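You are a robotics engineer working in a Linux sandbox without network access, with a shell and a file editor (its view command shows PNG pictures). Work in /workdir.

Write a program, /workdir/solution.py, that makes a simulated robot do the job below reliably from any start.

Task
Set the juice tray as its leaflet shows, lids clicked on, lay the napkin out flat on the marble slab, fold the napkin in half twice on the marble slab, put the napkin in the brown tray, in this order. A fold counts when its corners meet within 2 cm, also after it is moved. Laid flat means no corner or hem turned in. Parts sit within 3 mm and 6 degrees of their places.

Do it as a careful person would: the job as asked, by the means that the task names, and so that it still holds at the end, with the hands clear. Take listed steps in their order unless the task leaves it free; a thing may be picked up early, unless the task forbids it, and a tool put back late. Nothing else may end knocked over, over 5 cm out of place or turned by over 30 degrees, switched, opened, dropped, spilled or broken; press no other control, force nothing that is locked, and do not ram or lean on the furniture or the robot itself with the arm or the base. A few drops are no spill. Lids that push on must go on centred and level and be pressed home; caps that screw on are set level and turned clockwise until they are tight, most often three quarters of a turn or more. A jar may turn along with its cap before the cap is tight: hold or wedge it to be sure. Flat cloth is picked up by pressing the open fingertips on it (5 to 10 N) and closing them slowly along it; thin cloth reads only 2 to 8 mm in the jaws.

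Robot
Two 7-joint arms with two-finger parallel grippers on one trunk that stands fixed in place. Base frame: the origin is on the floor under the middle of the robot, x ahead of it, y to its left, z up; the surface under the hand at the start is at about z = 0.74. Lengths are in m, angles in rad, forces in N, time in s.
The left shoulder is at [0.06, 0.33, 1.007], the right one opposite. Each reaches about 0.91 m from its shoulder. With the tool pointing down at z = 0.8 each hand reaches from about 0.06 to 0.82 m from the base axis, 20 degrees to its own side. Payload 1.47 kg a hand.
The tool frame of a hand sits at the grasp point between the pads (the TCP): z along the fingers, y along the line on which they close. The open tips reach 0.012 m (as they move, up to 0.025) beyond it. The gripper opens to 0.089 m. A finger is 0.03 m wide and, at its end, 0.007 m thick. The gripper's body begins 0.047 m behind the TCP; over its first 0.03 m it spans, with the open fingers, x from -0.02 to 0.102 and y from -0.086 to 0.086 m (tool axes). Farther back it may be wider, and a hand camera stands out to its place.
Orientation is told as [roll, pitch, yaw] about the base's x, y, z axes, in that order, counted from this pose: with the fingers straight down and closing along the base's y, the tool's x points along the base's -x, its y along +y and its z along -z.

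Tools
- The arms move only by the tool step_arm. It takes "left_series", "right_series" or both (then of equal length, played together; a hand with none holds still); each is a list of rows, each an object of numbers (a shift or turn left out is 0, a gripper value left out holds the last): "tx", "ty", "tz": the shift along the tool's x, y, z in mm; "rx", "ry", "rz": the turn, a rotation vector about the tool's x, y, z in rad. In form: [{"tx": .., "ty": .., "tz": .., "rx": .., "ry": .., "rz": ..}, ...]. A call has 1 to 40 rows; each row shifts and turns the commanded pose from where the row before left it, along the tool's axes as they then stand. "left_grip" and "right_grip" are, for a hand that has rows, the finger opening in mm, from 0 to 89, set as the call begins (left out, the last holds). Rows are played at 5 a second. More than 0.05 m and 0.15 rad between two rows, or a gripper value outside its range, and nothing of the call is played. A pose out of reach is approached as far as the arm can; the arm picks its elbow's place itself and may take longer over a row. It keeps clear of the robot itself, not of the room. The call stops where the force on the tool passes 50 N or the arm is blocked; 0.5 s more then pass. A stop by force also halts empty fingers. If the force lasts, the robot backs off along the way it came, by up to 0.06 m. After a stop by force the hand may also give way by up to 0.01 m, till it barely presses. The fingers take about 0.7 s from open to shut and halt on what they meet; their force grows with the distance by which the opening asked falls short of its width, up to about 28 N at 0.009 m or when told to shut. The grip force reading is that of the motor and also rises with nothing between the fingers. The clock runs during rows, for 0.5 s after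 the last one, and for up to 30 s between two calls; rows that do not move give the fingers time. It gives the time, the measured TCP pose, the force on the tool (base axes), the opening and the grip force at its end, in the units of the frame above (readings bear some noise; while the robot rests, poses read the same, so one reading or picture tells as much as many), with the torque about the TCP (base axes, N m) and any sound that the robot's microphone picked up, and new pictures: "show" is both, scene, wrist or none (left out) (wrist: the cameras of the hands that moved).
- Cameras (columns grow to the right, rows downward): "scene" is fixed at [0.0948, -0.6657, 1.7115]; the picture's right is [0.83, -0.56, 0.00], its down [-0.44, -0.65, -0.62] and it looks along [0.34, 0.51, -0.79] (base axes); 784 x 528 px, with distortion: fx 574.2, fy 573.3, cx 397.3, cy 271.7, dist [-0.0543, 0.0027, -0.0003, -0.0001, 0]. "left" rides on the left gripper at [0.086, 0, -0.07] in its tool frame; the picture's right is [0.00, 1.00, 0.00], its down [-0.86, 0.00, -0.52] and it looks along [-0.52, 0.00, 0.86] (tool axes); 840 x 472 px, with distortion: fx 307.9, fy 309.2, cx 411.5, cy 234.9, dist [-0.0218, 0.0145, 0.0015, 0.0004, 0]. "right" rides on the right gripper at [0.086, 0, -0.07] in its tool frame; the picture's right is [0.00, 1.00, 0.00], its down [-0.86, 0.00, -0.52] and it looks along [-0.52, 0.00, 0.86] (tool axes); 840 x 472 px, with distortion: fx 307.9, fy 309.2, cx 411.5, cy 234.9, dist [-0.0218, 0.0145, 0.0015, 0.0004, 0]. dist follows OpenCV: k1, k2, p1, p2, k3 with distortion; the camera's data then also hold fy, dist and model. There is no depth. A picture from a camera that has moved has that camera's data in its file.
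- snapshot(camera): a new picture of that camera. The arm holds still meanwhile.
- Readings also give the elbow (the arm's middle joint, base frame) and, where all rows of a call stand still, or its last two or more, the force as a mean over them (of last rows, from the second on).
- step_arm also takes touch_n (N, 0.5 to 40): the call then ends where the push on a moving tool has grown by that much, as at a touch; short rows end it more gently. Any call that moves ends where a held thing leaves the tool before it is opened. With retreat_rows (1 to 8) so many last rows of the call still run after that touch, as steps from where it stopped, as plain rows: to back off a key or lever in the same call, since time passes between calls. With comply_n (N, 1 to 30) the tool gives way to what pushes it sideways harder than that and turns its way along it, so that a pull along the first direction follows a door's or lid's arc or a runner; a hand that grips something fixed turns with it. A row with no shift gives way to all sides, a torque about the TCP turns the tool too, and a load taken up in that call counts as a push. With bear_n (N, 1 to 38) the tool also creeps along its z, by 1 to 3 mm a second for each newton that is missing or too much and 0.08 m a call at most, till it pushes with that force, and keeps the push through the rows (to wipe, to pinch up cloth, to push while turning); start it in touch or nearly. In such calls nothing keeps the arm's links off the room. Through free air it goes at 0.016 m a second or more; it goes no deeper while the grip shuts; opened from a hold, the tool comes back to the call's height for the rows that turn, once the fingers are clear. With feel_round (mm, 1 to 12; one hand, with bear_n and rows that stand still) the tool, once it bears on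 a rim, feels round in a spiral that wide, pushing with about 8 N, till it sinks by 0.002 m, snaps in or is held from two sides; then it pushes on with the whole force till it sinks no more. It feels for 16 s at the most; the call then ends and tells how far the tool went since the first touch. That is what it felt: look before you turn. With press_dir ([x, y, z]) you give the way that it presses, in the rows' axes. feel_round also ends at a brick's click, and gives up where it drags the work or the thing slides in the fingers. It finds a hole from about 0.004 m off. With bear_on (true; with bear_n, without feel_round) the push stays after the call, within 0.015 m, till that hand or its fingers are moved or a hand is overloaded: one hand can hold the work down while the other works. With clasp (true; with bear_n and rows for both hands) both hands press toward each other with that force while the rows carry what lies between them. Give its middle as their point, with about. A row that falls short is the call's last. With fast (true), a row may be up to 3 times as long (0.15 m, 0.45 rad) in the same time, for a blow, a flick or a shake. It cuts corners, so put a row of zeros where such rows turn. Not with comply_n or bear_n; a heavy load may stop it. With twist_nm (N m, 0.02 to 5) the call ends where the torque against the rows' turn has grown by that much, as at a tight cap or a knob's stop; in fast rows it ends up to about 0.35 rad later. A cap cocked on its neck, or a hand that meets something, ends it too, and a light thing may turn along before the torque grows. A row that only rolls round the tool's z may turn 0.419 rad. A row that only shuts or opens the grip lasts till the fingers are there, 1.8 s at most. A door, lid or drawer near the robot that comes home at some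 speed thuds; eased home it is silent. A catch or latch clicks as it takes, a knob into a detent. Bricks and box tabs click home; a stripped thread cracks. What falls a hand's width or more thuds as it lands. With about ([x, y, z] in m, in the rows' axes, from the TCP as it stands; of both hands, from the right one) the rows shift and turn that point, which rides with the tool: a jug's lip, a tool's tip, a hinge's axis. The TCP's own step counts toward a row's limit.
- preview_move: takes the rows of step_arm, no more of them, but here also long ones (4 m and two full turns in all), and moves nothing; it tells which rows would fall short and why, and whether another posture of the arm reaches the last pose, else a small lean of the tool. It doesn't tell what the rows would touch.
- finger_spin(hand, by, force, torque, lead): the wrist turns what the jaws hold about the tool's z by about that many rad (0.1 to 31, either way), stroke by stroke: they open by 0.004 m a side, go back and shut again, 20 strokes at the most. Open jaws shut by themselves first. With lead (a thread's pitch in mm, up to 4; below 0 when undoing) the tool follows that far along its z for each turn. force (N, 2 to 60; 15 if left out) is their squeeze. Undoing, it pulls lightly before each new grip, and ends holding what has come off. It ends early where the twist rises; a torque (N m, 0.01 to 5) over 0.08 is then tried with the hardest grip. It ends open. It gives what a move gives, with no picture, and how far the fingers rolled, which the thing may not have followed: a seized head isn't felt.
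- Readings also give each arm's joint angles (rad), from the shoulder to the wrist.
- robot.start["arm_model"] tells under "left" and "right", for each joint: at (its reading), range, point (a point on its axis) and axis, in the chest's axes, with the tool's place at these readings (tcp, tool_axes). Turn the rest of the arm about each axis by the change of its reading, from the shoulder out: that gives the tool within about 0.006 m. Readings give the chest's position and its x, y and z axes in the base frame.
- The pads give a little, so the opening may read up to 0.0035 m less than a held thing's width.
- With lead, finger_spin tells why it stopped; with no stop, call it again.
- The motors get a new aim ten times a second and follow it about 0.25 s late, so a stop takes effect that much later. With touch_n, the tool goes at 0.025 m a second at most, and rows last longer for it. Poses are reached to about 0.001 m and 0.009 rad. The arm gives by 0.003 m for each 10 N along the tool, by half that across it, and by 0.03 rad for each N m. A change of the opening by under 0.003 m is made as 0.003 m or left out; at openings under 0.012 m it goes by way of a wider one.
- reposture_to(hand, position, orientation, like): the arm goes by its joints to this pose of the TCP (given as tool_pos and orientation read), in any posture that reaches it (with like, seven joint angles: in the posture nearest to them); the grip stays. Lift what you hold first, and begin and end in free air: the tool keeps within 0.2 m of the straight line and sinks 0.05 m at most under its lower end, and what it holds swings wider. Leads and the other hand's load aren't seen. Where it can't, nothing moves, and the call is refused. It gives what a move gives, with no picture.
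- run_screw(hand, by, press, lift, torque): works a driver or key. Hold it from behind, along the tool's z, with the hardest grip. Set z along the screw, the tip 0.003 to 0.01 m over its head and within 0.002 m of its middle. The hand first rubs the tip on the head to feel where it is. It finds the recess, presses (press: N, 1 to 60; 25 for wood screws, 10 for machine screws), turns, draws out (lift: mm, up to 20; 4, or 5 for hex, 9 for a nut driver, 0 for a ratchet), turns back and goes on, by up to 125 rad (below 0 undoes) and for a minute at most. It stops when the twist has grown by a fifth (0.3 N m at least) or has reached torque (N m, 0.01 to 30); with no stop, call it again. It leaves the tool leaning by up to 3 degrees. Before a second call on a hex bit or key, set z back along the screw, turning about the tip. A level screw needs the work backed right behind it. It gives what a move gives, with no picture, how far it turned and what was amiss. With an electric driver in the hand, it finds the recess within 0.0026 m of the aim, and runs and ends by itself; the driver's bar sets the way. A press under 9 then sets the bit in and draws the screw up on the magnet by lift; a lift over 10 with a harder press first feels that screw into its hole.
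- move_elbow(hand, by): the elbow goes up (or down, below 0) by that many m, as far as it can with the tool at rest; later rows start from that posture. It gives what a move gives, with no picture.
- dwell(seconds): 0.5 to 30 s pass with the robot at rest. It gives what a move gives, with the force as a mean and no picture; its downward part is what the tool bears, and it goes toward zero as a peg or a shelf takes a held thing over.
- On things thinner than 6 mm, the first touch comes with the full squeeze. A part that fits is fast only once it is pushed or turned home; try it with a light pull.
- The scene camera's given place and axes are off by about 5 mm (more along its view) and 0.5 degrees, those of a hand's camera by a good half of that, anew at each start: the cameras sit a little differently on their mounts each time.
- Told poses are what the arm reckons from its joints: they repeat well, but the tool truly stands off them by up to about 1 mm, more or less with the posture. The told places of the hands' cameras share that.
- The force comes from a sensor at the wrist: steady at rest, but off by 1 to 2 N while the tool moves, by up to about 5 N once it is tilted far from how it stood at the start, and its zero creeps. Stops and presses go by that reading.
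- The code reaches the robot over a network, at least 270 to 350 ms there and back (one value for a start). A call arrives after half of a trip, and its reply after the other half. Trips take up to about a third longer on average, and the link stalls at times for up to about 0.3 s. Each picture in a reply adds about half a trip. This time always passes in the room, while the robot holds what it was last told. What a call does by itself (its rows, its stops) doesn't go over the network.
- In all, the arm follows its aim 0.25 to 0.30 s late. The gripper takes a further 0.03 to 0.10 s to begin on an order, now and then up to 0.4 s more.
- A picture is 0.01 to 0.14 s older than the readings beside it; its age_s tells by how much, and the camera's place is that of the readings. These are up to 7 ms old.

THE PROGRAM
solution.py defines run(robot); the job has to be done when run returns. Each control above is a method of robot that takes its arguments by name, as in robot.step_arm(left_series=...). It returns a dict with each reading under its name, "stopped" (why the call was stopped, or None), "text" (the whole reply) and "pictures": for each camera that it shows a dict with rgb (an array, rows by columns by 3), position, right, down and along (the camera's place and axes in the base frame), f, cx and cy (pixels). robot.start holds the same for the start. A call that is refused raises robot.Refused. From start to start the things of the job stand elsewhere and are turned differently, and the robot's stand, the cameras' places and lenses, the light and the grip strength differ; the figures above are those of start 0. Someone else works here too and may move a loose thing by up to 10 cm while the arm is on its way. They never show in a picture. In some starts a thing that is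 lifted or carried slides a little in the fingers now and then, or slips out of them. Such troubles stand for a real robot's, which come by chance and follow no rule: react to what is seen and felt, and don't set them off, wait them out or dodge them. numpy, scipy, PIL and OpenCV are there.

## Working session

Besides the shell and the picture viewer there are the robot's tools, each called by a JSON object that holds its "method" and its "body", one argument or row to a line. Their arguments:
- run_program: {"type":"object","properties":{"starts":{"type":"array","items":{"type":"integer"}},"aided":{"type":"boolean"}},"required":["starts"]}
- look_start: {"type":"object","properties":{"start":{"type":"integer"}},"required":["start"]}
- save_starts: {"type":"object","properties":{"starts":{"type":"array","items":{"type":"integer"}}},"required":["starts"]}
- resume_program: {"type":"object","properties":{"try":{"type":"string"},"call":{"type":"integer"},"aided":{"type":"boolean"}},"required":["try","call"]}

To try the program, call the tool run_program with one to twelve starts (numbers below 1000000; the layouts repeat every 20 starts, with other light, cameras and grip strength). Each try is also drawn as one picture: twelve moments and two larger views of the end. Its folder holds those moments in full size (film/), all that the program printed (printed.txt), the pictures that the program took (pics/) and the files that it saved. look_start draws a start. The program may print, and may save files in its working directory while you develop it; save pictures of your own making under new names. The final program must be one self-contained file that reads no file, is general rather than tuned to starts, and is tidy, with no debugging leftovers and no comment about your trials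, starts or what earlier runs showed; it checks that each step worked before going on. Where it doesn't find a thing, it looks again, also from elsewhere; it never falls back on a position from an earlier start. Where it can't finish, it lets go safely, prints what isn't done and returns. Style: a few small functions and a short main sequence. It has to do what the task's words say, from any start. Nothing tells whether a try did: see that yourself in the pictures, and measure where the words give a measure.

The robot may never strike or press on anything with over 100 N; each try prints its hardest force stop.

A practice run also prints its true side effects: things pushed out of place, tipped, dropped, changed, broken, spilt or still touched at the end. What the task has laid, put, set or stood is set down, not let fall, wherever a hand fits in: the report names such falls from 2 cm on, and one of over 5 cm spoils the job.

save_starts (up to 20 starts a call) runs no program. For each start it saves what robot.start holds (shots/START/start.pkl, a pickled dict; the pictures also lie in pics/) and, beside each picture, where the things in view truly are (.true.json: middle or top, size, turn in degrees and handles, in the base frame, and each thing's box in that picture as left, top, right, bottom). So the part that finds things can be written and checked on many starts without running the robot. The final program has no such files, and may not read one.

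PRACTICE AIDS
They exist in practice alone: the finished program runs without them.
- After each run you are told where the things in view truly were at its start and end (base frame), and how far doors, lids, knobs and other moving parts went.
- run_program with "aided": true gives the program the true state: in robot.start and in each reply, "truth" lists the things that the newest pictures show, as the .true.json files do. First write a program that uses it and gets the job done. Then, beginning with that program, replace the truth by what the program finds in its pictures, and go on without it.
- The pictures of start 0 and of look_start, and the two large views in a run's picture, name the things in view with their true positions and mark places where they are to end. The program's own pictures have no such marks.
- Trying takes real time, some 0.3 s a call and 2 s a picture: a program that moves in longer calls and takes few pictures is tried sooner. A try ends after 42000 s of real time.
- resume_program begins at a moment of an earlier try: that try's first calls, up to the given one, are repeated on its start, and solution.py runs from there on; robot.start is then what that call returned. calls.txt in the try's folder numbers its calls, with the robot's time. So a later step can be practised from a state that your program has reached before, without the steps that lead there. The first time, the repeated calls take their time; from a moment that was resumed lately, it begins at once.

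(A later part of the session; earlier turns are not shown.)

```bash
cd /workdir; cat src/d_napkin.py
```

```text
# ---------------------------------------------------------------- seeing the napkin

SIDE = 0.273
JUT = 0.035                       # how far a folded end is slid out over the table's edge
HANDS = ("left", "right")
OUTWARD = {"left": 1, "right": -1}


class Sheet:
    """The napkin as one view shows it on the table: its outline and the box round that."""

    def __init__(self, view, centre):
        self.points = lattice(centre - 0.36, centre + 0.36, 0.001, TABLE + 0.002)
        pixels = view.pixels(self.points)
        self.top = cv2.remap(view.rgb, pixels, None, cv2.INTER_LINEAR) + 8.0
        self.blueness = np.log(self.top[..., 2] / self.top[..., 0]) * view.shows(pixels)
        mask = ndimage.binary_opening(self.blueness > 0.36, iterations=2).astype(np.uint8)
        contours = cv2.findContours(mask, cv2.RETR_EXTERNAL, cv2.CHAIN_APPROX_NONE)[0]
        contour = max(contours, key=cv2.contourArea, default=np.zeros((1, 1, 2), np.int32))
        self.outline = lookup(self.points, contour[:, 0])[:, :2]
        self.share = 1e-6 * cv2.contourArea(contour) / SIDE ** 2
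        self.angle = np.radians((45 - cv2.minAreaRect(contour)[2]) % 90 - 45)
        self.axes = np.array([towards(self.angle), towards(self.angle + np.pi / 2)])
        local = self.outline @ self.axes.T
        self.size, self.middle = np.ptp(local, axis=0), (local.min(0) + local.max(0)) / 2 @ self.axes

    def corner(self, ahead, left):
        """The outline's point that lies farthest along one of the box's diagonals."""
        return self.outline[(self.outline @ (vec(ahead, left) @ self.axes)).argmax()]

    def end(self, left):
        """The middle between the two left corners, or the two right ones."""
        return (self.corner(1, left) + self.corner(-1, left)) / 2

    def sides(self):
        """The lengths of the far, right, near and left side."""
        corners = np.array([self.corner(*way) for way in ((1, 1), (1, -1), (-1, -1), (-1, 1))])
        return apart(corners, np.roll(corners, -1, 0))

    def tips(self):
        """The outline's sharp points, each with the direction into the cloth and how far it is from square."""
        def spokes(reach):
            before, after = (unit(np.roll(self.outline, k, 0) - self.outline) for k in (reach, -reach))
            return (heading(before.T) - heading(after.T)) % (2 * np.pi), unit(before + after)

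        (angle, inward), (wide, _) = spokes(26), spokes(52)
        sharp = (angle == ndimage.minimum_filter1d(angle, 41, mode="wrap")) & (angle < 2.8)
        return list(zip(self.outline[sharp], inward[sharp], (abs(angle - 1.6) + abs(wide - 1.6))[sharp]))

    def is_folded(self, depth, width):
        return (abs(self.size - (depth, width)) < 0.016).all() and self.share * SIDE ** 2 > 0.88 * self.size.prod()


def look_down(rig, centre):
    rig.rise("left", 0.88)
    rig.go("left", reaching("left", at(centre - (0, 0.05), TABLE + 0.215), 4.71, (0, 0.45)), grip=OPEN)
    return Sheet(rig.look("left"), centre)


def table_edge(rig, slab):
    """The y at which the wood ends, to the left of the slab."""
    sheet = look_down(rig, slab + (0, 0.2))
    profile, y = np.median(sheet.blueness[220:500], 0), sheet.points[0, :, 1]
    return y[(ndimage.gaussian_filter1d(profile, 2, order=1) * (abs(y - slab[1] - 0.28) < 0.1)).argmax()]


# ---------------------------------------------------------------- handling cloth

def paths(way):
    """Each hand's list of poses, from a list of both hands' poses."""
    return {hand: [poses[hand] for poses in way] for hand in way[0]}


def sideways(x, y, height, lean):
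    """A pose of the left hand with its fingers leaning along y."""
    return tipped(vec(x, y, TABLE + height), frame(np.pi, (0, lean)))


def press(rig, spots, opening, force):
    """Sets the fingertips down on the cloth; spots holds each hand's place and yaw."""
    low = {}
    for hand, (spot, yaw) in spots.items():
        rig.go(hand, reaching(hand, at(spot, TABLE + 0.07), yaw), grip=opening)
        position, axes = reaching(hand, at(spot, TABLE + 0.007), yaw)
        tips_back = 0.013 * (max(opening - 0.02, 0) / 0.069) ** 2.2
        low[hand] = [(position + (abs(axes[2, :2]) @ (0.015, opening / 2 + 0.007) - tips_back) * UP, axes)]
    rig.move(low, step=0.03)
    rig.shift(spots, hold=4, bear_n=force)


def shut(rig, hands, **options):
    """Shuts the fingers on cloth, anew where they have halted with little force."""
    for _ in range(3):
        rig.shift(hands, grip=0, hold=1)
        log('   shut', hold_state(rig, hands))  #D
        hands = [hand for hand in hands if rig.state[hand + "_grasp_force"] < 15 or rig.width(hand) > 0.008]
        if not hands:
            break
        rig.shift(hands, grip=max(map(rig.width, hands)) + 0.004, hold=2, **options)


def keep_cloth(rig, hands):
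    for hand in hands:
        keep_hold(rig, hand, 0.0005)


def pinch(rig, spots, opening):
    press(rig, spots, opening, 8)
    rig.shift(spots, grip=0.0045, hold=2, bear_n=8)
    shut(rig, list(spots), bear_n=3)
    rig.shift(spots, 0.02 * UP, step=0.01)
    keep_cloth(rig, spots)


def slide(rig, spots, opening, shifts, turn=0.0):
    """Shifts and turns the cloth under lightly pressing fingertips."""
    press(rig, spots, opening, 3)
    rig.move({hand: [(rig.aim[hand][0] + at(shift, 0) * part, turned(turn * part * UP) @ rig.aim[hand][1])
                     for part in (0.25, 0.5, 0.75, 1)] for hand, shift in zip(spots, shifts)}, step=0.012, bear_n=3)
    rig.shift(spots, 0.05 * UP)


def set_down(rig, hand):
    """Lowers whatever a hand still holds, opens it and lifts it clear."""
    if 0.0005 < rig.width(hand) < 0.06 and rig.state[hand + "_grasp_force"] > 10:
        rig.shift([hand], min(TABLE + 0.05 - rig.aim[hand][0][2], 0) * UP, touch_n=4)
    rig.shift([hand], grip=min(rig.width(hand) + 0.03, OPEN), hold=2)
    rig.rise(hand, 0.86)


# ---------------------------------------------------------------- the napkin's steps

class Napkin:
    """The steps of the napkin's work, each with the check of what it should leave."""

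    def __init__(self, rig, slab, tray):
        self.rig, self.slab, self.tray = rig, slab, tray
        rig.reposture("left", at(slab, 1.0), 4.4)
        tag('edge')  #D
        self.edge = table_edge(rig, slab)
        log('   EDGE', mm(self.edge - slab[1]))  #D
        self.spreads, self.drags, self.turned_round = 0, 4, False
        self.find(slab + (0.2, 0.05))

    def find(self, centre):
        """Looks at the napkin from straight above, with the right hand out of the way."""
        if self.rig.aim["right"][0][1] > self.slab[1] - 0.35:
            self.rig.rise("right", 0.86)
            self.rig.go("right", (at(self.slab * (0, 1) + (0.36, -0.45), 1.0), frame(1.9)))
        for place in (centre, self.slab, self.slab + (0.2, 0), self.slab + (0, 0.2), self.tray):
            self.sheet = look_down(self.rig, place)
            if self.sheet.share > 0.05:
                if apart(self.sheet.middle, place) > 0.06:
                    self.sheet = look_down(self.rig, self.sheet.middle)
                show(self.sheet)  #D
                return
        raise Trouble("the napkin was not found")

    def take_corner(self, hand, sheet, cost, opening):
        """Pinches the sharp point of the outline that costs least; gives that point."""
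        point, inward, _ = min(sheet.tips(), key=lambda tip: cost(tip[0]) + 0.06 * tip[2])
        log('   corner', hand, mm(point), round(_, 2))  #D
        yaw = heading(inward) - OUTWARD[hand] * np.pi / 2
        pinch(self.rig, {hand: (point + (0.01 + opening / 2) * inward, yaw)}, opening)
        return point

    def spread(self):
        """Takes the napkin by two neighbouring corners, lets it hang and lays it down toward the robot."""
        def hem(x, height):
            return {hand: reaching(hand, at(self.slab + (x, 0.015 + 0.1 * side), TABLE + height), -2.356 * side)
                    for hand, side in OUTWARD.items()}

        rig, near = self.rig, np.clip((0.39, 0.33), self.slab + (-0.125, 0.05), self.slab + (-0.08, 0.12))
        bias = towards(-np.pi / 4 + 1.7 * self.spreads)
        self.spreads, self.drags = self.spreads + 1, 0
        point = self.take_corner("left", self.sheet, lambda point: point @ bias / self.spreads, 0.05)
        rig.rise("left", TABLE + 0.075)
        if unit(point - self.sheet.middle) @ unit(near - self.sheet.middle) < 0.5:
            for offset, height in (((0.08, 0), 0.35), ((0.16, -0.08), 0.35), ((0.16, -0.08), 0.29)):
                rig.go("left", reaching("left", at(self.slab + offset, TABLE + height), -2.356), step=0.03)
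        rig.go("left", reaching("left", at(near, TABLE + 0.05), -2.356), step=0.025)
        keep_cloth(rig, ["left"])
        rig.go("right", reaching("right", at(near + (0.08, -0.22), TABLE + 0.2), 1.57, (0, -0.3)), grip=OPEN)
        tag('second')  #D
        sheet = Sheet(rig.look("right"), near)
        show(sheet)  #D
        self.take_corner("right", sheet, lambda point: point[1] + abs(apart(point, near) - 0.23), 0.06)
        rig.move(paths([hem(-0.03, 0.12), hem(0.05, 0.22), hem(0.1, 0.28), hem(0.17, 0.28)]), step=0.025, hold=4)
        log('   hang', hold_state(rig, HANDS))  #D
        keep_cloth(rig, HANDS)
        rig.move(paths([hem(0.17, 0.25), hem(0.12, 0.225), hem(0.07, 0.18), hem(-0.02, 0.085), hem(-0.11, 0.045)]), step=0.02)
        rig.shift(HANDS, grip=0.04, hold=3)
        rig.shift(HANDS, 0.08 * UP)

    def smooth(self):
        """Draws two corners apart and away, which rolls out the ridges and brings the napkin onto the slab."""
        sheet, off = self.sheet, self.slab - self.sheet.middle
        ahead = 1 if off[0] > -0.02 else -1
        slack = np.clip(SIDE - 0.004 - sheet.sides()[1 - ahead], 0, 0.04)
        shift = vec(ahead * max(abs(off[0]), 0.03), np.clip(off[1], -0.02, 0.02))
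        spots = {hand: (sheet.corner(ahead, side) - (0.025 * ahead, 0.028 * side) @ sheet.axes, -side * np.pi / 2)
                 for hand, side in OUTWARD.items()}
        slide(self.rig, spots, 0.02, [shift + side * slack / 2 * sheet.axes[1] for side in OUTWARD.values()])
        self.drags += 1

    def lay_flat(self):
        if self.sheet.share > 0.72 and self.drags < 4:
            self.smooth()
        else:
            self.spread()
        return self.slab

    def is_flat(self):
        sheet = self.sheet
        return sheet.sides().min() > SIDE - 0.014 and sheet.share > 0.96 and abs(sheet.outline - self.slab).max() < 0.175

    def fold_once(self):
        """Lifts the napkin by its midline and lays the two hanging halves down together."""
        def crease(x, height, lean=0.0):
            return {hand: reaching(hand, at(goal + (x, side * half), TABLE + height), -side * np.pi / 2, (lean, 0))
                    for hand, side in OUTWARD.items()}

        rig, across = self.rig, unit(self.sheet.end(1) - self.sheet.end(-1))
        spots = {hand: (self.sheet.end(side) - 0.028 * side * across, heading(-side * across)) for hand, side in OUTWARD.items()}
        half, goal = apart(spots["left"][0], spots["right"][0]) / 2, vec(max(0.35, self.slab[0] - 0.145) + 0.03, self.slab[1])
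        pinch(rig, spots, 0.06)
        rig.move(paths([crease(self.sheet.middle[0] - goal[0], 0.134), crease(0.2, 0.139)]), step=0.025, hold=3)
        keep_cloth(rig, HANDS)
        rig.move(paths([crease(0.18, 0.114), crease(0.14, 0.096, 0.05), crease(0.09, 0.079, 0.15),
                        crease(0.04, 0.045, 0.35), crease(0, 0.014, 0.55)]), step=0.02)
        rig.shift(HANDS, grip=0.02, hold=1)
        rig.move(paths([crease(-0.035, 0.032, 0.55), crease(-0.035, 0.1, 0.3), crease(0, 0.2)]), step=0.02)
        rig.reposture("right", at(self.slab * (0, 1) + (0.36, -0.45), 1.05), 1.5)
        rig.reposture("left", at(self.slab, 1.0), 4.4)
        return goal + (0.04, 0)

    def is_strip(self):
        return self.sheet.is_folded(SIDE / 2 + 0.002, SIDE)

    def juts(self):
        return abs(self.sheet.end(1)[1] - self.edge - JUT + 0.004) < 0.012 and abs(self.sheet.angle) < 0.07

    def slide_strip(self):
        """Slides the strip till its left end juts out over the table's edge."""
        sheet, self.turned_round = self.sheet, False
        spot = sheet.end(-1) + min(SIDE - 0.06, self.edge - 0.03 - sheet.end(-1)[1]) * sheet.axes[1]
        goal = vec(max(0.35, self.slab[0] - 0.155) + SIDE / 4, self.edge + JUT - SIDE + apart(spot, sheet.end(-1)))
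        slide(self.rig, {"left": (spot, sheet.angle - np.pi / 2)}, 0.075, [goal - spot], -sheet.angle)
        return vec(goal[0], self.edge - 0.1)

    def fold_again(self):
        """Takes the strip's jutting end by its faces and turns it over like a page."""
        rig, far = self.rig, self.sheet.corner(1, -1)
        start = vec(self.sheet.corner(1, 1)[0] - 0.045, self.edge + 0.008)
        goal = vec(far[0] - 0.045, 2 * self.sheet.end(-1)[1] + SIDE - 0.003 - start[1])
        rig.go("left", sideways(start[0], start[1] + 0.05, 0.1, -0.6))
        rig.move({"left": [sideways(start[0], start[1] + 0.045, 0, -1.5), sideways(*start, 0.002, -1.5)]}, grip=0.06)
        rig.shift(["left"], grip=0.012, hold=1)
        shut(rig, ["left"])
        keep_cloth(rig, ["left"])
        way = ((0.02, 0.02, -1.2), (0.12, 0.05, -0.8), (0.3, 0.075, -0.3), (0.55, 0.075, 0.15), (0.8, 0.05, 0.55),
               (0.95, 0.027, 0.8), (1, 0.015, 0.9))
        rig.move({"left": [sideways(*(start + part * (goal - start)), height, lean) for part, height, lean in way]},
                 step=0.02, touch_n=12)
        log('   paged', hold_state(rig, ["left"]), rig.force("left"))  #D
        rig.shift(["left"], grip=0.012, hold=2)
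        rig.move({"left": [sideways(*(goal - (0, 0.035)), 0.018, 0.9), sideways(*(goal - (0, 0.05)), 0.1, 0.3)]}, step=0.015)
        return goal + (-0.023, 0.04)

    def is_packet(self):
        return self.sheet.is_folded(SIDE / 2 + 0.004, SIDE / 2 + 0.002)

    def slide_packet(self):
        """Slides and turns the packet till its open end juts out over the table's edge."""
        sheet, goal = self.sheet, vec(max(0.36, self.slab[0] - 0.1), self.edge + JUT - SIDE / 4)
        turn = -sheet.angle - np.pi * (not self.turned_round)
        slide(self.rig, {"left": (sheet.middle, sheet.angle - np.pi / 2)}, 0.075, [goal - sheet.middle], turn)
        self.turned_round = True
        return goal

    def put_in_tray(self):
        """Scoops up the packet's jutting end, takes it by its faces and lays the packet into the tray."""
        rig, x, edge, (to_x, to_y) = self.rig, self.sheet.corner(-1, 1)[0] + 0.052, self.edge, self.tray - (0.016, 0)
        rig.go("left", sideways(x, edge + 0.06, 0.1, -0.6))
        rig.move({"left": [sideways(x, edge + 0.05, -0.012, -1.65), sideways(x, edge + 0.002, -0.012, -1.65)]}, grip=0.054)
        rig.move({"left": [sideways(x, edge + 0.008, -0.002, -1.65), sideways(x, edge + 0.012, 0.02, -1.6)]}, step=0.008)
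        rig.move({"left": [sideways(x, edge + 0.012, 0.008, -1.55)]}, grip=0.012, hold=1)
        shut(rig, ["left"])
        keep_cloth(rig, ["left"])
        rig.move({"left": [sideways(x, edge + 0.008, 0.03, -1.3), sideways(x, edge - 0.02, 0.08, -0.8),
                           sideways(x, edge - 0.06, 0.16, -0.3), sideways(to_x, to_y - 0.07, 0.16, -0.3)]}, step=0.025)
        keep_cloth(rig, ["left"])
        way = ((-0.065, 0.121, -0.3), (-0.04, 0.096, -0.45), (0, 0.061, -0.65), (0.035, 0.022, -0.75))
        rig.move({"left": [sideways(to_x, to_y + y, height, lean) for y, height, lean in way]}, step=0.015, touch_n=12)
        log('   laid', hold_state(rig, ["left"]), rig.force("left"))  #D
        rig.shift(["left"], grip=rig.width("left") + 0.014, hold=2)
        rig.move({"left": [sideways(to_x, to_y + 0.07, 0.035, -0.75), sideways(to_x, to_y + 0.09, 0.1, -0.4),
                           sideways(to_x, to_y + 0.09, 0.22, 0)]}, step=0.015)
        return self.tray

    def is_in_tray(self):
        return self.is_packet() and abs(self.sheet.outline - self.tray).max() < 0.105


def do_napkin(rig, slab, tray):
    """Takes the steps in turn; a step that has changed nothing is repeated, a spoilt fold begun anew."""
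    napkin, stage = Napkin(rig, slab, tray), 0
    steps = ((napkin.lay_flat, napkin.is_flat), (napkin.fold_once, napkin.is_strip),
             (napkin.slide_strip, lambda: napkin.is_strip() and napkin.juts()), (napkin.fold_again, napkin.is_packet),
             (napkin.slide_packet, lambda: napkin.is_packet() and napkin.juts()), (napkin.put_in_tray, napkin.is_in_tray))
    for _ in range(V.get('rounds', 45)):
        step, done = steps[stage]
        try:
            log('STEP', step.__name__, f"t={rig.state['time']:.0f}")  #D
            place = step()
        except Slipped:
            log('   SLIPPED', hold_state(rig, HANDS))  #D
            print("The fingers lost the napkin or did not get it.")
            for hand in HANDS:
                set_down(rig, hand)
            place = slab
        tag(step.__name__)  #D
        napkin.find(place)
        while stage >= 0 and not steps[stage][1]():
            stage -= 1
        stage += 1
        if stage == len(steps):
            return
    raise Trouble("the napkin is not folded and in the tray")
```

```bash
cd /workdir; cat src/a_core.py; cat src/z_main.py; cat src/hooks.py
```

```text
"""Sets the juice tray, then lays the napkin flat, folds it twice and puts it in the tray."""
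from dataclasses import dataclass
from functools import cached_property

import cv2
import numpy as np
from scipy import ndimage
from scipy.optimize import least_squares
from scipy.spatial.transform import Rotation

TABLE = 0.74
TIP = 0.025                       # nearly shut fingertips beyond the TCP
OPEN = 0.089
SHOULDER = {"left": np.array([0.06, 0.33]), "right": np.array([0.06, -0.33])}
FINGERS_DOWN = np.diag([-1.0, 1.0, -1.0])
UP = np.array([0.0, 0.0, 1.0])


class Trouble(Exception):
    """A step that could not be done."""


class Slipped(Exception):
    """The fingers have lost what they should hold."""


# ---------------------------------------------------------------- geometry

def vec(*values):
    return np.array(values, float)


def at(xy, z):
    return vec(xy[0], xy[1], z)


def unit(v):
    return v / (np.linalg.norm(v, axis=-1, keepdims=True) + 1e-12)


def apart(a, b):
    return np.linalg.norm((a - b)[..., :2], axis=-1)


def heading(v):
    return np.arctan2(v[1], v[0])


def towards(angle):
    return vec(np.cos(angle), np.sin(angle))


def turned(rotvec):
    return Rotation.from_rotvec(rotvec).as_matrix()


def turn_between(first, second):
    return Rotation.from_matrix(first.T @ second).as_rotvec()


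def frame(yaw, lean=(0, 0)):
    """Tool axes for a yaw, with the fingers leaning along the level vector lean (rad)."""
    return turned([lean[1], -lean[0], 0]) @ turned(yaw * UP) @ FINGERS_DOWN


def yaw_and_lean(axes):
    lean = unit(axes[:2, 2]) * np.arctan2(np.linalg.norm(axes[:2, 2]), -axes[2, 2])
    return heading(-(turned([-lean[1], lean[0], 0]) @ axes)[:, 0]), lean


def bearing(hand, position):
    return heading(position[:2] - SHOULDER[hand])


def wrist_turn(hand, position, yaw):
    """The yaw counted from the arm's own direction; the wrist cannot pass through 0."""
    return (yaw - bearing(hand, position)) % (2 * np.pi)


def tipped(tip, axes):
    """The pose that puts the fingertips at tip."""
    return tip - TIP * axes[:, 2], axes


def reaching(hand, tip, yaw, lean=(0, 0)):
    """The pose that puts the fingertips at tip, leaning out or in as far as the arm needs."""
    out = unit(tip[:2] - SHOULDER[hand])
    for extra in sorted(np.arange(-0.5, 1.0, 0.025), key=abs):
        axes = frame(yaw, np.array(lean) + extra * out)
        wrist = tip - 0.289 * axes[:, 2] - at(SHOULDER[hand], 1.007)
        if np.linalg.norm(wrist) < 0.69 and np.linalg.norm(wrist[:2]) > 0.232:
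            break
    return tipped(tip, axes)


def lattice(low, high, step, z):
    """Points of a level rectangle; rows run along x and columns along y."""
    x, y = np.meshgrid(np.arange(low[0], high[0], step), np.arange(low[1], high[1], step), indexing="ij")
    return np.stack([x, y, np.full_like(x, z)], -1)


def lookup(points, pixels):
    """The points of a lattice at pixels (column, row) of a picture drawn on it."""
    return points[0, 0] + np.asarray(pixels, float) @ (np.array([points[0, 1], points[1, 0]]) - points[0, 0])


# ---------------------------------------------------------------- the robot

class Rig:
    """Keeps the commanded pose and the camera correction of both hands."""

    def __init__(self, robot):
        self.robot, self.state, self.snaps = robot, robot.start, 0
        self.aim = {hand: self.pose(hand) for hand in SHOULDER}
        self.fix = {hand: np.zeros(6) for hand in SHOULDER}

    def pose(self, hand):
        axes = Rotation.from_euler("xyz", self.state[hand + "_orientation"]).as_matrix() @ FINGERS_DOWN
        return np.array(self.state[hand + "_tool_pos"]), axes

    def width(self, hand):
        return self.state[hand + "_grip_width"]

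    def force(self, hand):
        return np.array(self.state[hand + "_force"])

    def rows(self, paths, step):
        """Cuts the hands' ways into rows of equal number."""
        rows = {hand: [] for hand in paths}
        now = {hand: self.aim[hand] for hand in paths}
        for goals in zip(*paths.values()):
            legs = {hand: (position - now[hand][0], turn_between(now[hand][1], axes))
                    for hand, (position, axes) in zip(paths, goals)}
            count = 1 + int(max(max(np.linalg.norm(shift) / step, np.linalg.norm(turn) / 0.14)
                                for shift, turn in legs.values()))
            for hand, (shift, turn) in legs.items():
                for i in range(count):
                    values = np.r_[1000 * shift @ now[hand][1] @ turned(turn * i / count), turn] / count
                    rows[hand].append(dict(zip(("tx", "ty", "tz", "rx", "ry", "rz"), values.tolist())))
            now = dict(zip(paths, goals))
        return rows

    def move(self, paths, grip=None, step=0.045, hold=0, **options):
        """Leads hands through lists of (position, axes); tells whether they got to the end."""
        rows = {hand: series + [{"tx": 0.0}] * hold for hand, series in self.rows(paths, step).items()}
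        grips = {} if grip is None else {hand + "_grip": 1000 * float(min(grip, OPEN)) for hand in paths}
        for first in range(0, len(next(iter(rows.values()))), 40):
            series = {hand + "_series": rows[hand][first:first + 40] for hand in paths}
            self.state = self.robot.step_arm(**series, **grips, **options)
            self.snaps += "snap" in str(self.state.get("heard"))
            cut = self.state["stopped"] or any("out of reach" in key for key in self.state)
            if cut:
                break
        for hand, path in paths.items():
            self.track(hand, *path[-1], cut, "bear_n" in options)
        return not cut

    def track(self, hand, position, axes, cut, crept):
        """Draws the aim toward the readings: wholly after a stop, gently in free air, not under load."""
        shift, turn = self.pose(hand)[0] - position, turn_between(axes, self.pose(hand)[1])
        free = np.linalg.norm(self.force(hand)) < 4
        follow = 1 if cut or crept or free and np.linalg.norm(shift) > 0.003 else 0.3 * free
        swing = 1 if cut or free and np.linalg.norm(turn) > 0.02 else 0.3 * free
        self.aim[hand] = position + follow * shift, axes @ turned(swing * turn)

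    def shift(self, hands, by=(0, 0, 0), **options):
        return self.move({hand: [(self.aim[hand][0] + by, self.aim[hand][1])] for hand in hands}, **options)

    def rise(self, hand, z, **options):
        return self.shift([hand], max(z - self.aim[hand][0][2], 0) * UP, **options)

    def go(self, hand, pose, **options):
        """Goes straight to a pose, turning the wrist the way round that its joint allows."""
        ends = []
        for position, axes in (self.aim[hand], pose):
            yaw, lean = yaw_and_lean(axes)
            ends.append(np.r_[position, wrist_turn(hand, position, yaw), lean])
        way = [(p[:3], frame(bearing(hand, p) + p[3], p[4:])) for p in np.linspace(*ends, 5)[1:]]
        return self.move({hand: way}, **options)

    def reposture(self, hand, position, turn):
        """Goes by the joints to an upright pose, with the elbow up and the wrist not flipped."""
        yaw = heading(towards(bearing(hand, position) + turn))
        side, out = np.sign(SHOULDER[hand][1]), 3.5 * (apart(position[:2], SHOULDER[hand]) - 0.47)
        like = vec(-side * bearing(hand, position), out, 0, 1.9 - out, 0, 1.25, side * (turn - np.pi))
        self.state = self.robot.reposture_to(hand=hand, position=position.tolist(),
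                                             orientation=[0, 0, float(yaw)], like=like.tolist())
        self.aim[hand] = position, frame(yaw)

    def park(self, hand):
        self.rise(hand, 0.98)
        self.reposture(hand, at(SHOULDER[hand] * (1, 1.6) + (0.27, 0), 1.02), np.pi)

    def look(self, hand, pose=None):
        if pose is not None:
            self.go(hand, pose)
        return View(self.robot.snapshot(camera=hand)["pictures"][hand], self.fix[hand])
def run(robot):
    robot = spy_on(robot)  #D
    rig = Rig(robot)
    try:
        scene = Scene(rig, find_slab(rig))
        log('SLAB', mm(scene.slab), truth('marble slab'))  #D
        set_tray(scene)
        do_napkin(rig, scene.slab, scene.tray()[0])
        print("The tray is set and the folded napkin lies in it.")
    except (Trouble, robot.Refused) as trouble:
        log(traceback.format_exc()[-400:])  #D
        print(f"Not finished: {trouble}; the steps after that are not done either.")
        for hand in HANDS:
            set_down(rig, hand)
    for hand in HANDS:
        rig.park(hand)
    log('END', f"t={rig.state['time']:.0f}")  #D
# dev hooks, pasted before the sources in a dev build
import sys; sys.path.insert(0,'/workdir/dev')
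import time, os, pickle, builtins, traceback
np.set_printoptions(precision=3,suppress=True,linewidth=200,legacy='1.25')
_log=None
def log(*a):
    global _log
    if _log is None: _log=open('log.txt','a',buffering=1)
    builtins.print(*a,file=_log)
def mm(v,d=0):
    if v is None: return 'None'
    v=np.round(np.array(v,float)*1000,d)
    return str((v.astype(int) if d==0 else v).tolist()).replace(' ','')
def variant(t):
    k=0
    while True:
        try: os.mkdir(f'/tmp/var_{t}_{k}'); log('VARIANT',k); return k
        except FileExistsError: k+=1
SPY=None
class Spy:
    def __init__(s,robot):
        s.r=robot; s.start=robot.start; s.Refused=robot.Refused; s.n=0; s.t0=time.time(); s.truth={}; s.keep(robot.start); s.tag=''; s.np=0; s.all=open('calls.log','a',buffering=1)
    def keep(s,st):
        if st.get('truth'):
            for n in {t['name'] for t in st['truth']}: s.truth[n]=[t for t in st['truth'] if t['name']==n]
    def __getattr__(s,name):
        f=getattr(s.r,name)
        def call(**kw):
            try: st=f(**kw)
            except s.Refused as e: log('REFUSED',name,str(e)[:200]); raise
            s.n+=1; s.keep(st)
            if name=='snapshot':
                s.np+=1; p=st['pictures'][kw['camera']]; fn=f"p{s.np:03d}_{kw['camera'][0]}_{s.tag}"
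                pickle.dump({**p,'rgb':cv2.imencode('.jpg',p['rgb'][...,::-1],[1,97])[1],'truth':st.get('truth')},open(fn+'.pkl','wb'))
                builtins.print(f'[{s.n}] pic',fn,file=s.all)
            elif 'time' in st:
                hs=[h for h in ('left','right') if h+'_series' in kw or kw.get('hand')==h]
                o=f"[{s.n}] t={st['time']:.0f} "+(name+' ' if name!='step_arm' else '')+' '.join(f"{k}={v}" for k,v in kw.items() if not k.endswith('_series') and not k.endswith('_grip') and k not in('like','position','orientation','hand'))
                for h in hs:
                    j=st[h+'_joint angles']
                    o+=f" |{h[0]} {mm(st[h+'_tool_pos'])} F{np.round(st[h+'_force'],1).tolist()} w{st[h+'_grip_width']*1000:.1f} g{st[h+'_grasp_force']:.0f}"+(f" FLIP{np.round(j,1).tolist()}" if j[5]<0.1 or abs(j[4])>1.5 or abs(j[2])>2.5 else '')
                ex={k:v for k,v in st.items() if k not in ('text','truth','pictures','time','stopped') and not k.startswith(('left_','right_','chest','left joints','right joints','stopped in'))}
                o+=f" {(st['stopped'] or '')[:130]} {str(ex)[:160] if ex else ''} W{time.time()-s.t0:.0f}"
                builtins.print(o,file=s.all)
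                if (ex and ex!={'heard':'snap'}) or (st['stopped'] and 'touch_n' not in kw) or 'FLIP' in o: log(o)
            return st
        return call
def spy_on(robot):
    global SPY
    SPY=Spy(robot); return SPY
def tag(t):
    if SPY: SPY.tag=t.replace(' ','')
_N={'shaker':'white spice shaker','orange cup':'orange juice cup','green cup':'green juice cup','orange lid':'orange cup lid','green lid':'green cup lid','first straw':'steel straw','second straw':'steel straw','beaker':'black pulp beaker','pusher':'green pusher'}
def _t(name,near):
    ts=SPY.truth.get(_N.get(name,name),[]) if SPY else []
    if not ts: return None
    return ts[0] if near is None else min(ts,key=lambda t:np.linalg.norm(np.array(t['centre'][:2])-near[:2]))
def err(name,base):
    t=_t(name,base); return '' if t is None or base is None else 'err'+mm(base[:2]-t['centre'][:2])
def truth(name,near=None):
    t=_t(name,near); return '' if t is None else f"true{mm(t.get('centre',t.get('top')))} t{t.get('tilt','')}"
OFFSET={}
def offset(name): return OFFSET.pop(name,0)
def hold_state(rig,hs): return ' '.join(f"{h[0]}:w{rig.width(h)*1000:.1f},g{rig.state[h+'_grasp_force']:.0f}" for h in hs)
def nap():
    t=SPY.truth.get('napkin') if SPY else None
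    if not t: return ''
    c=np.array(t[0]['own_corners']); d=lambda i,j:np.linalg.norm(c[i]-c[j])
    g=sorted([d(0,1),d(1,2),d(2,3),d(3,0),d(0,2),d(1,3)])
    return f"open {t[0]['lies_open']} top {mm(t[0]['top_z']-0.74)} "+(f"gaps {mm(g[:2])}" if g[1]<0.06 and g[5]>0.15 else f"gap {mm(g[5])}" if g[5]<=0.15 else mm(c-[0,0,0.74]))
def show(s): log(f'  [{SPY.n}] SHEET p{SPY.np}',SPY.tag,'mid',mm(s.middle),'size',mm(s.size),'ang',round(s.angle,2),'area',round(s.share,3),"sides",mm(s.sides()),'|',nap())
V={'rounds':12}
```

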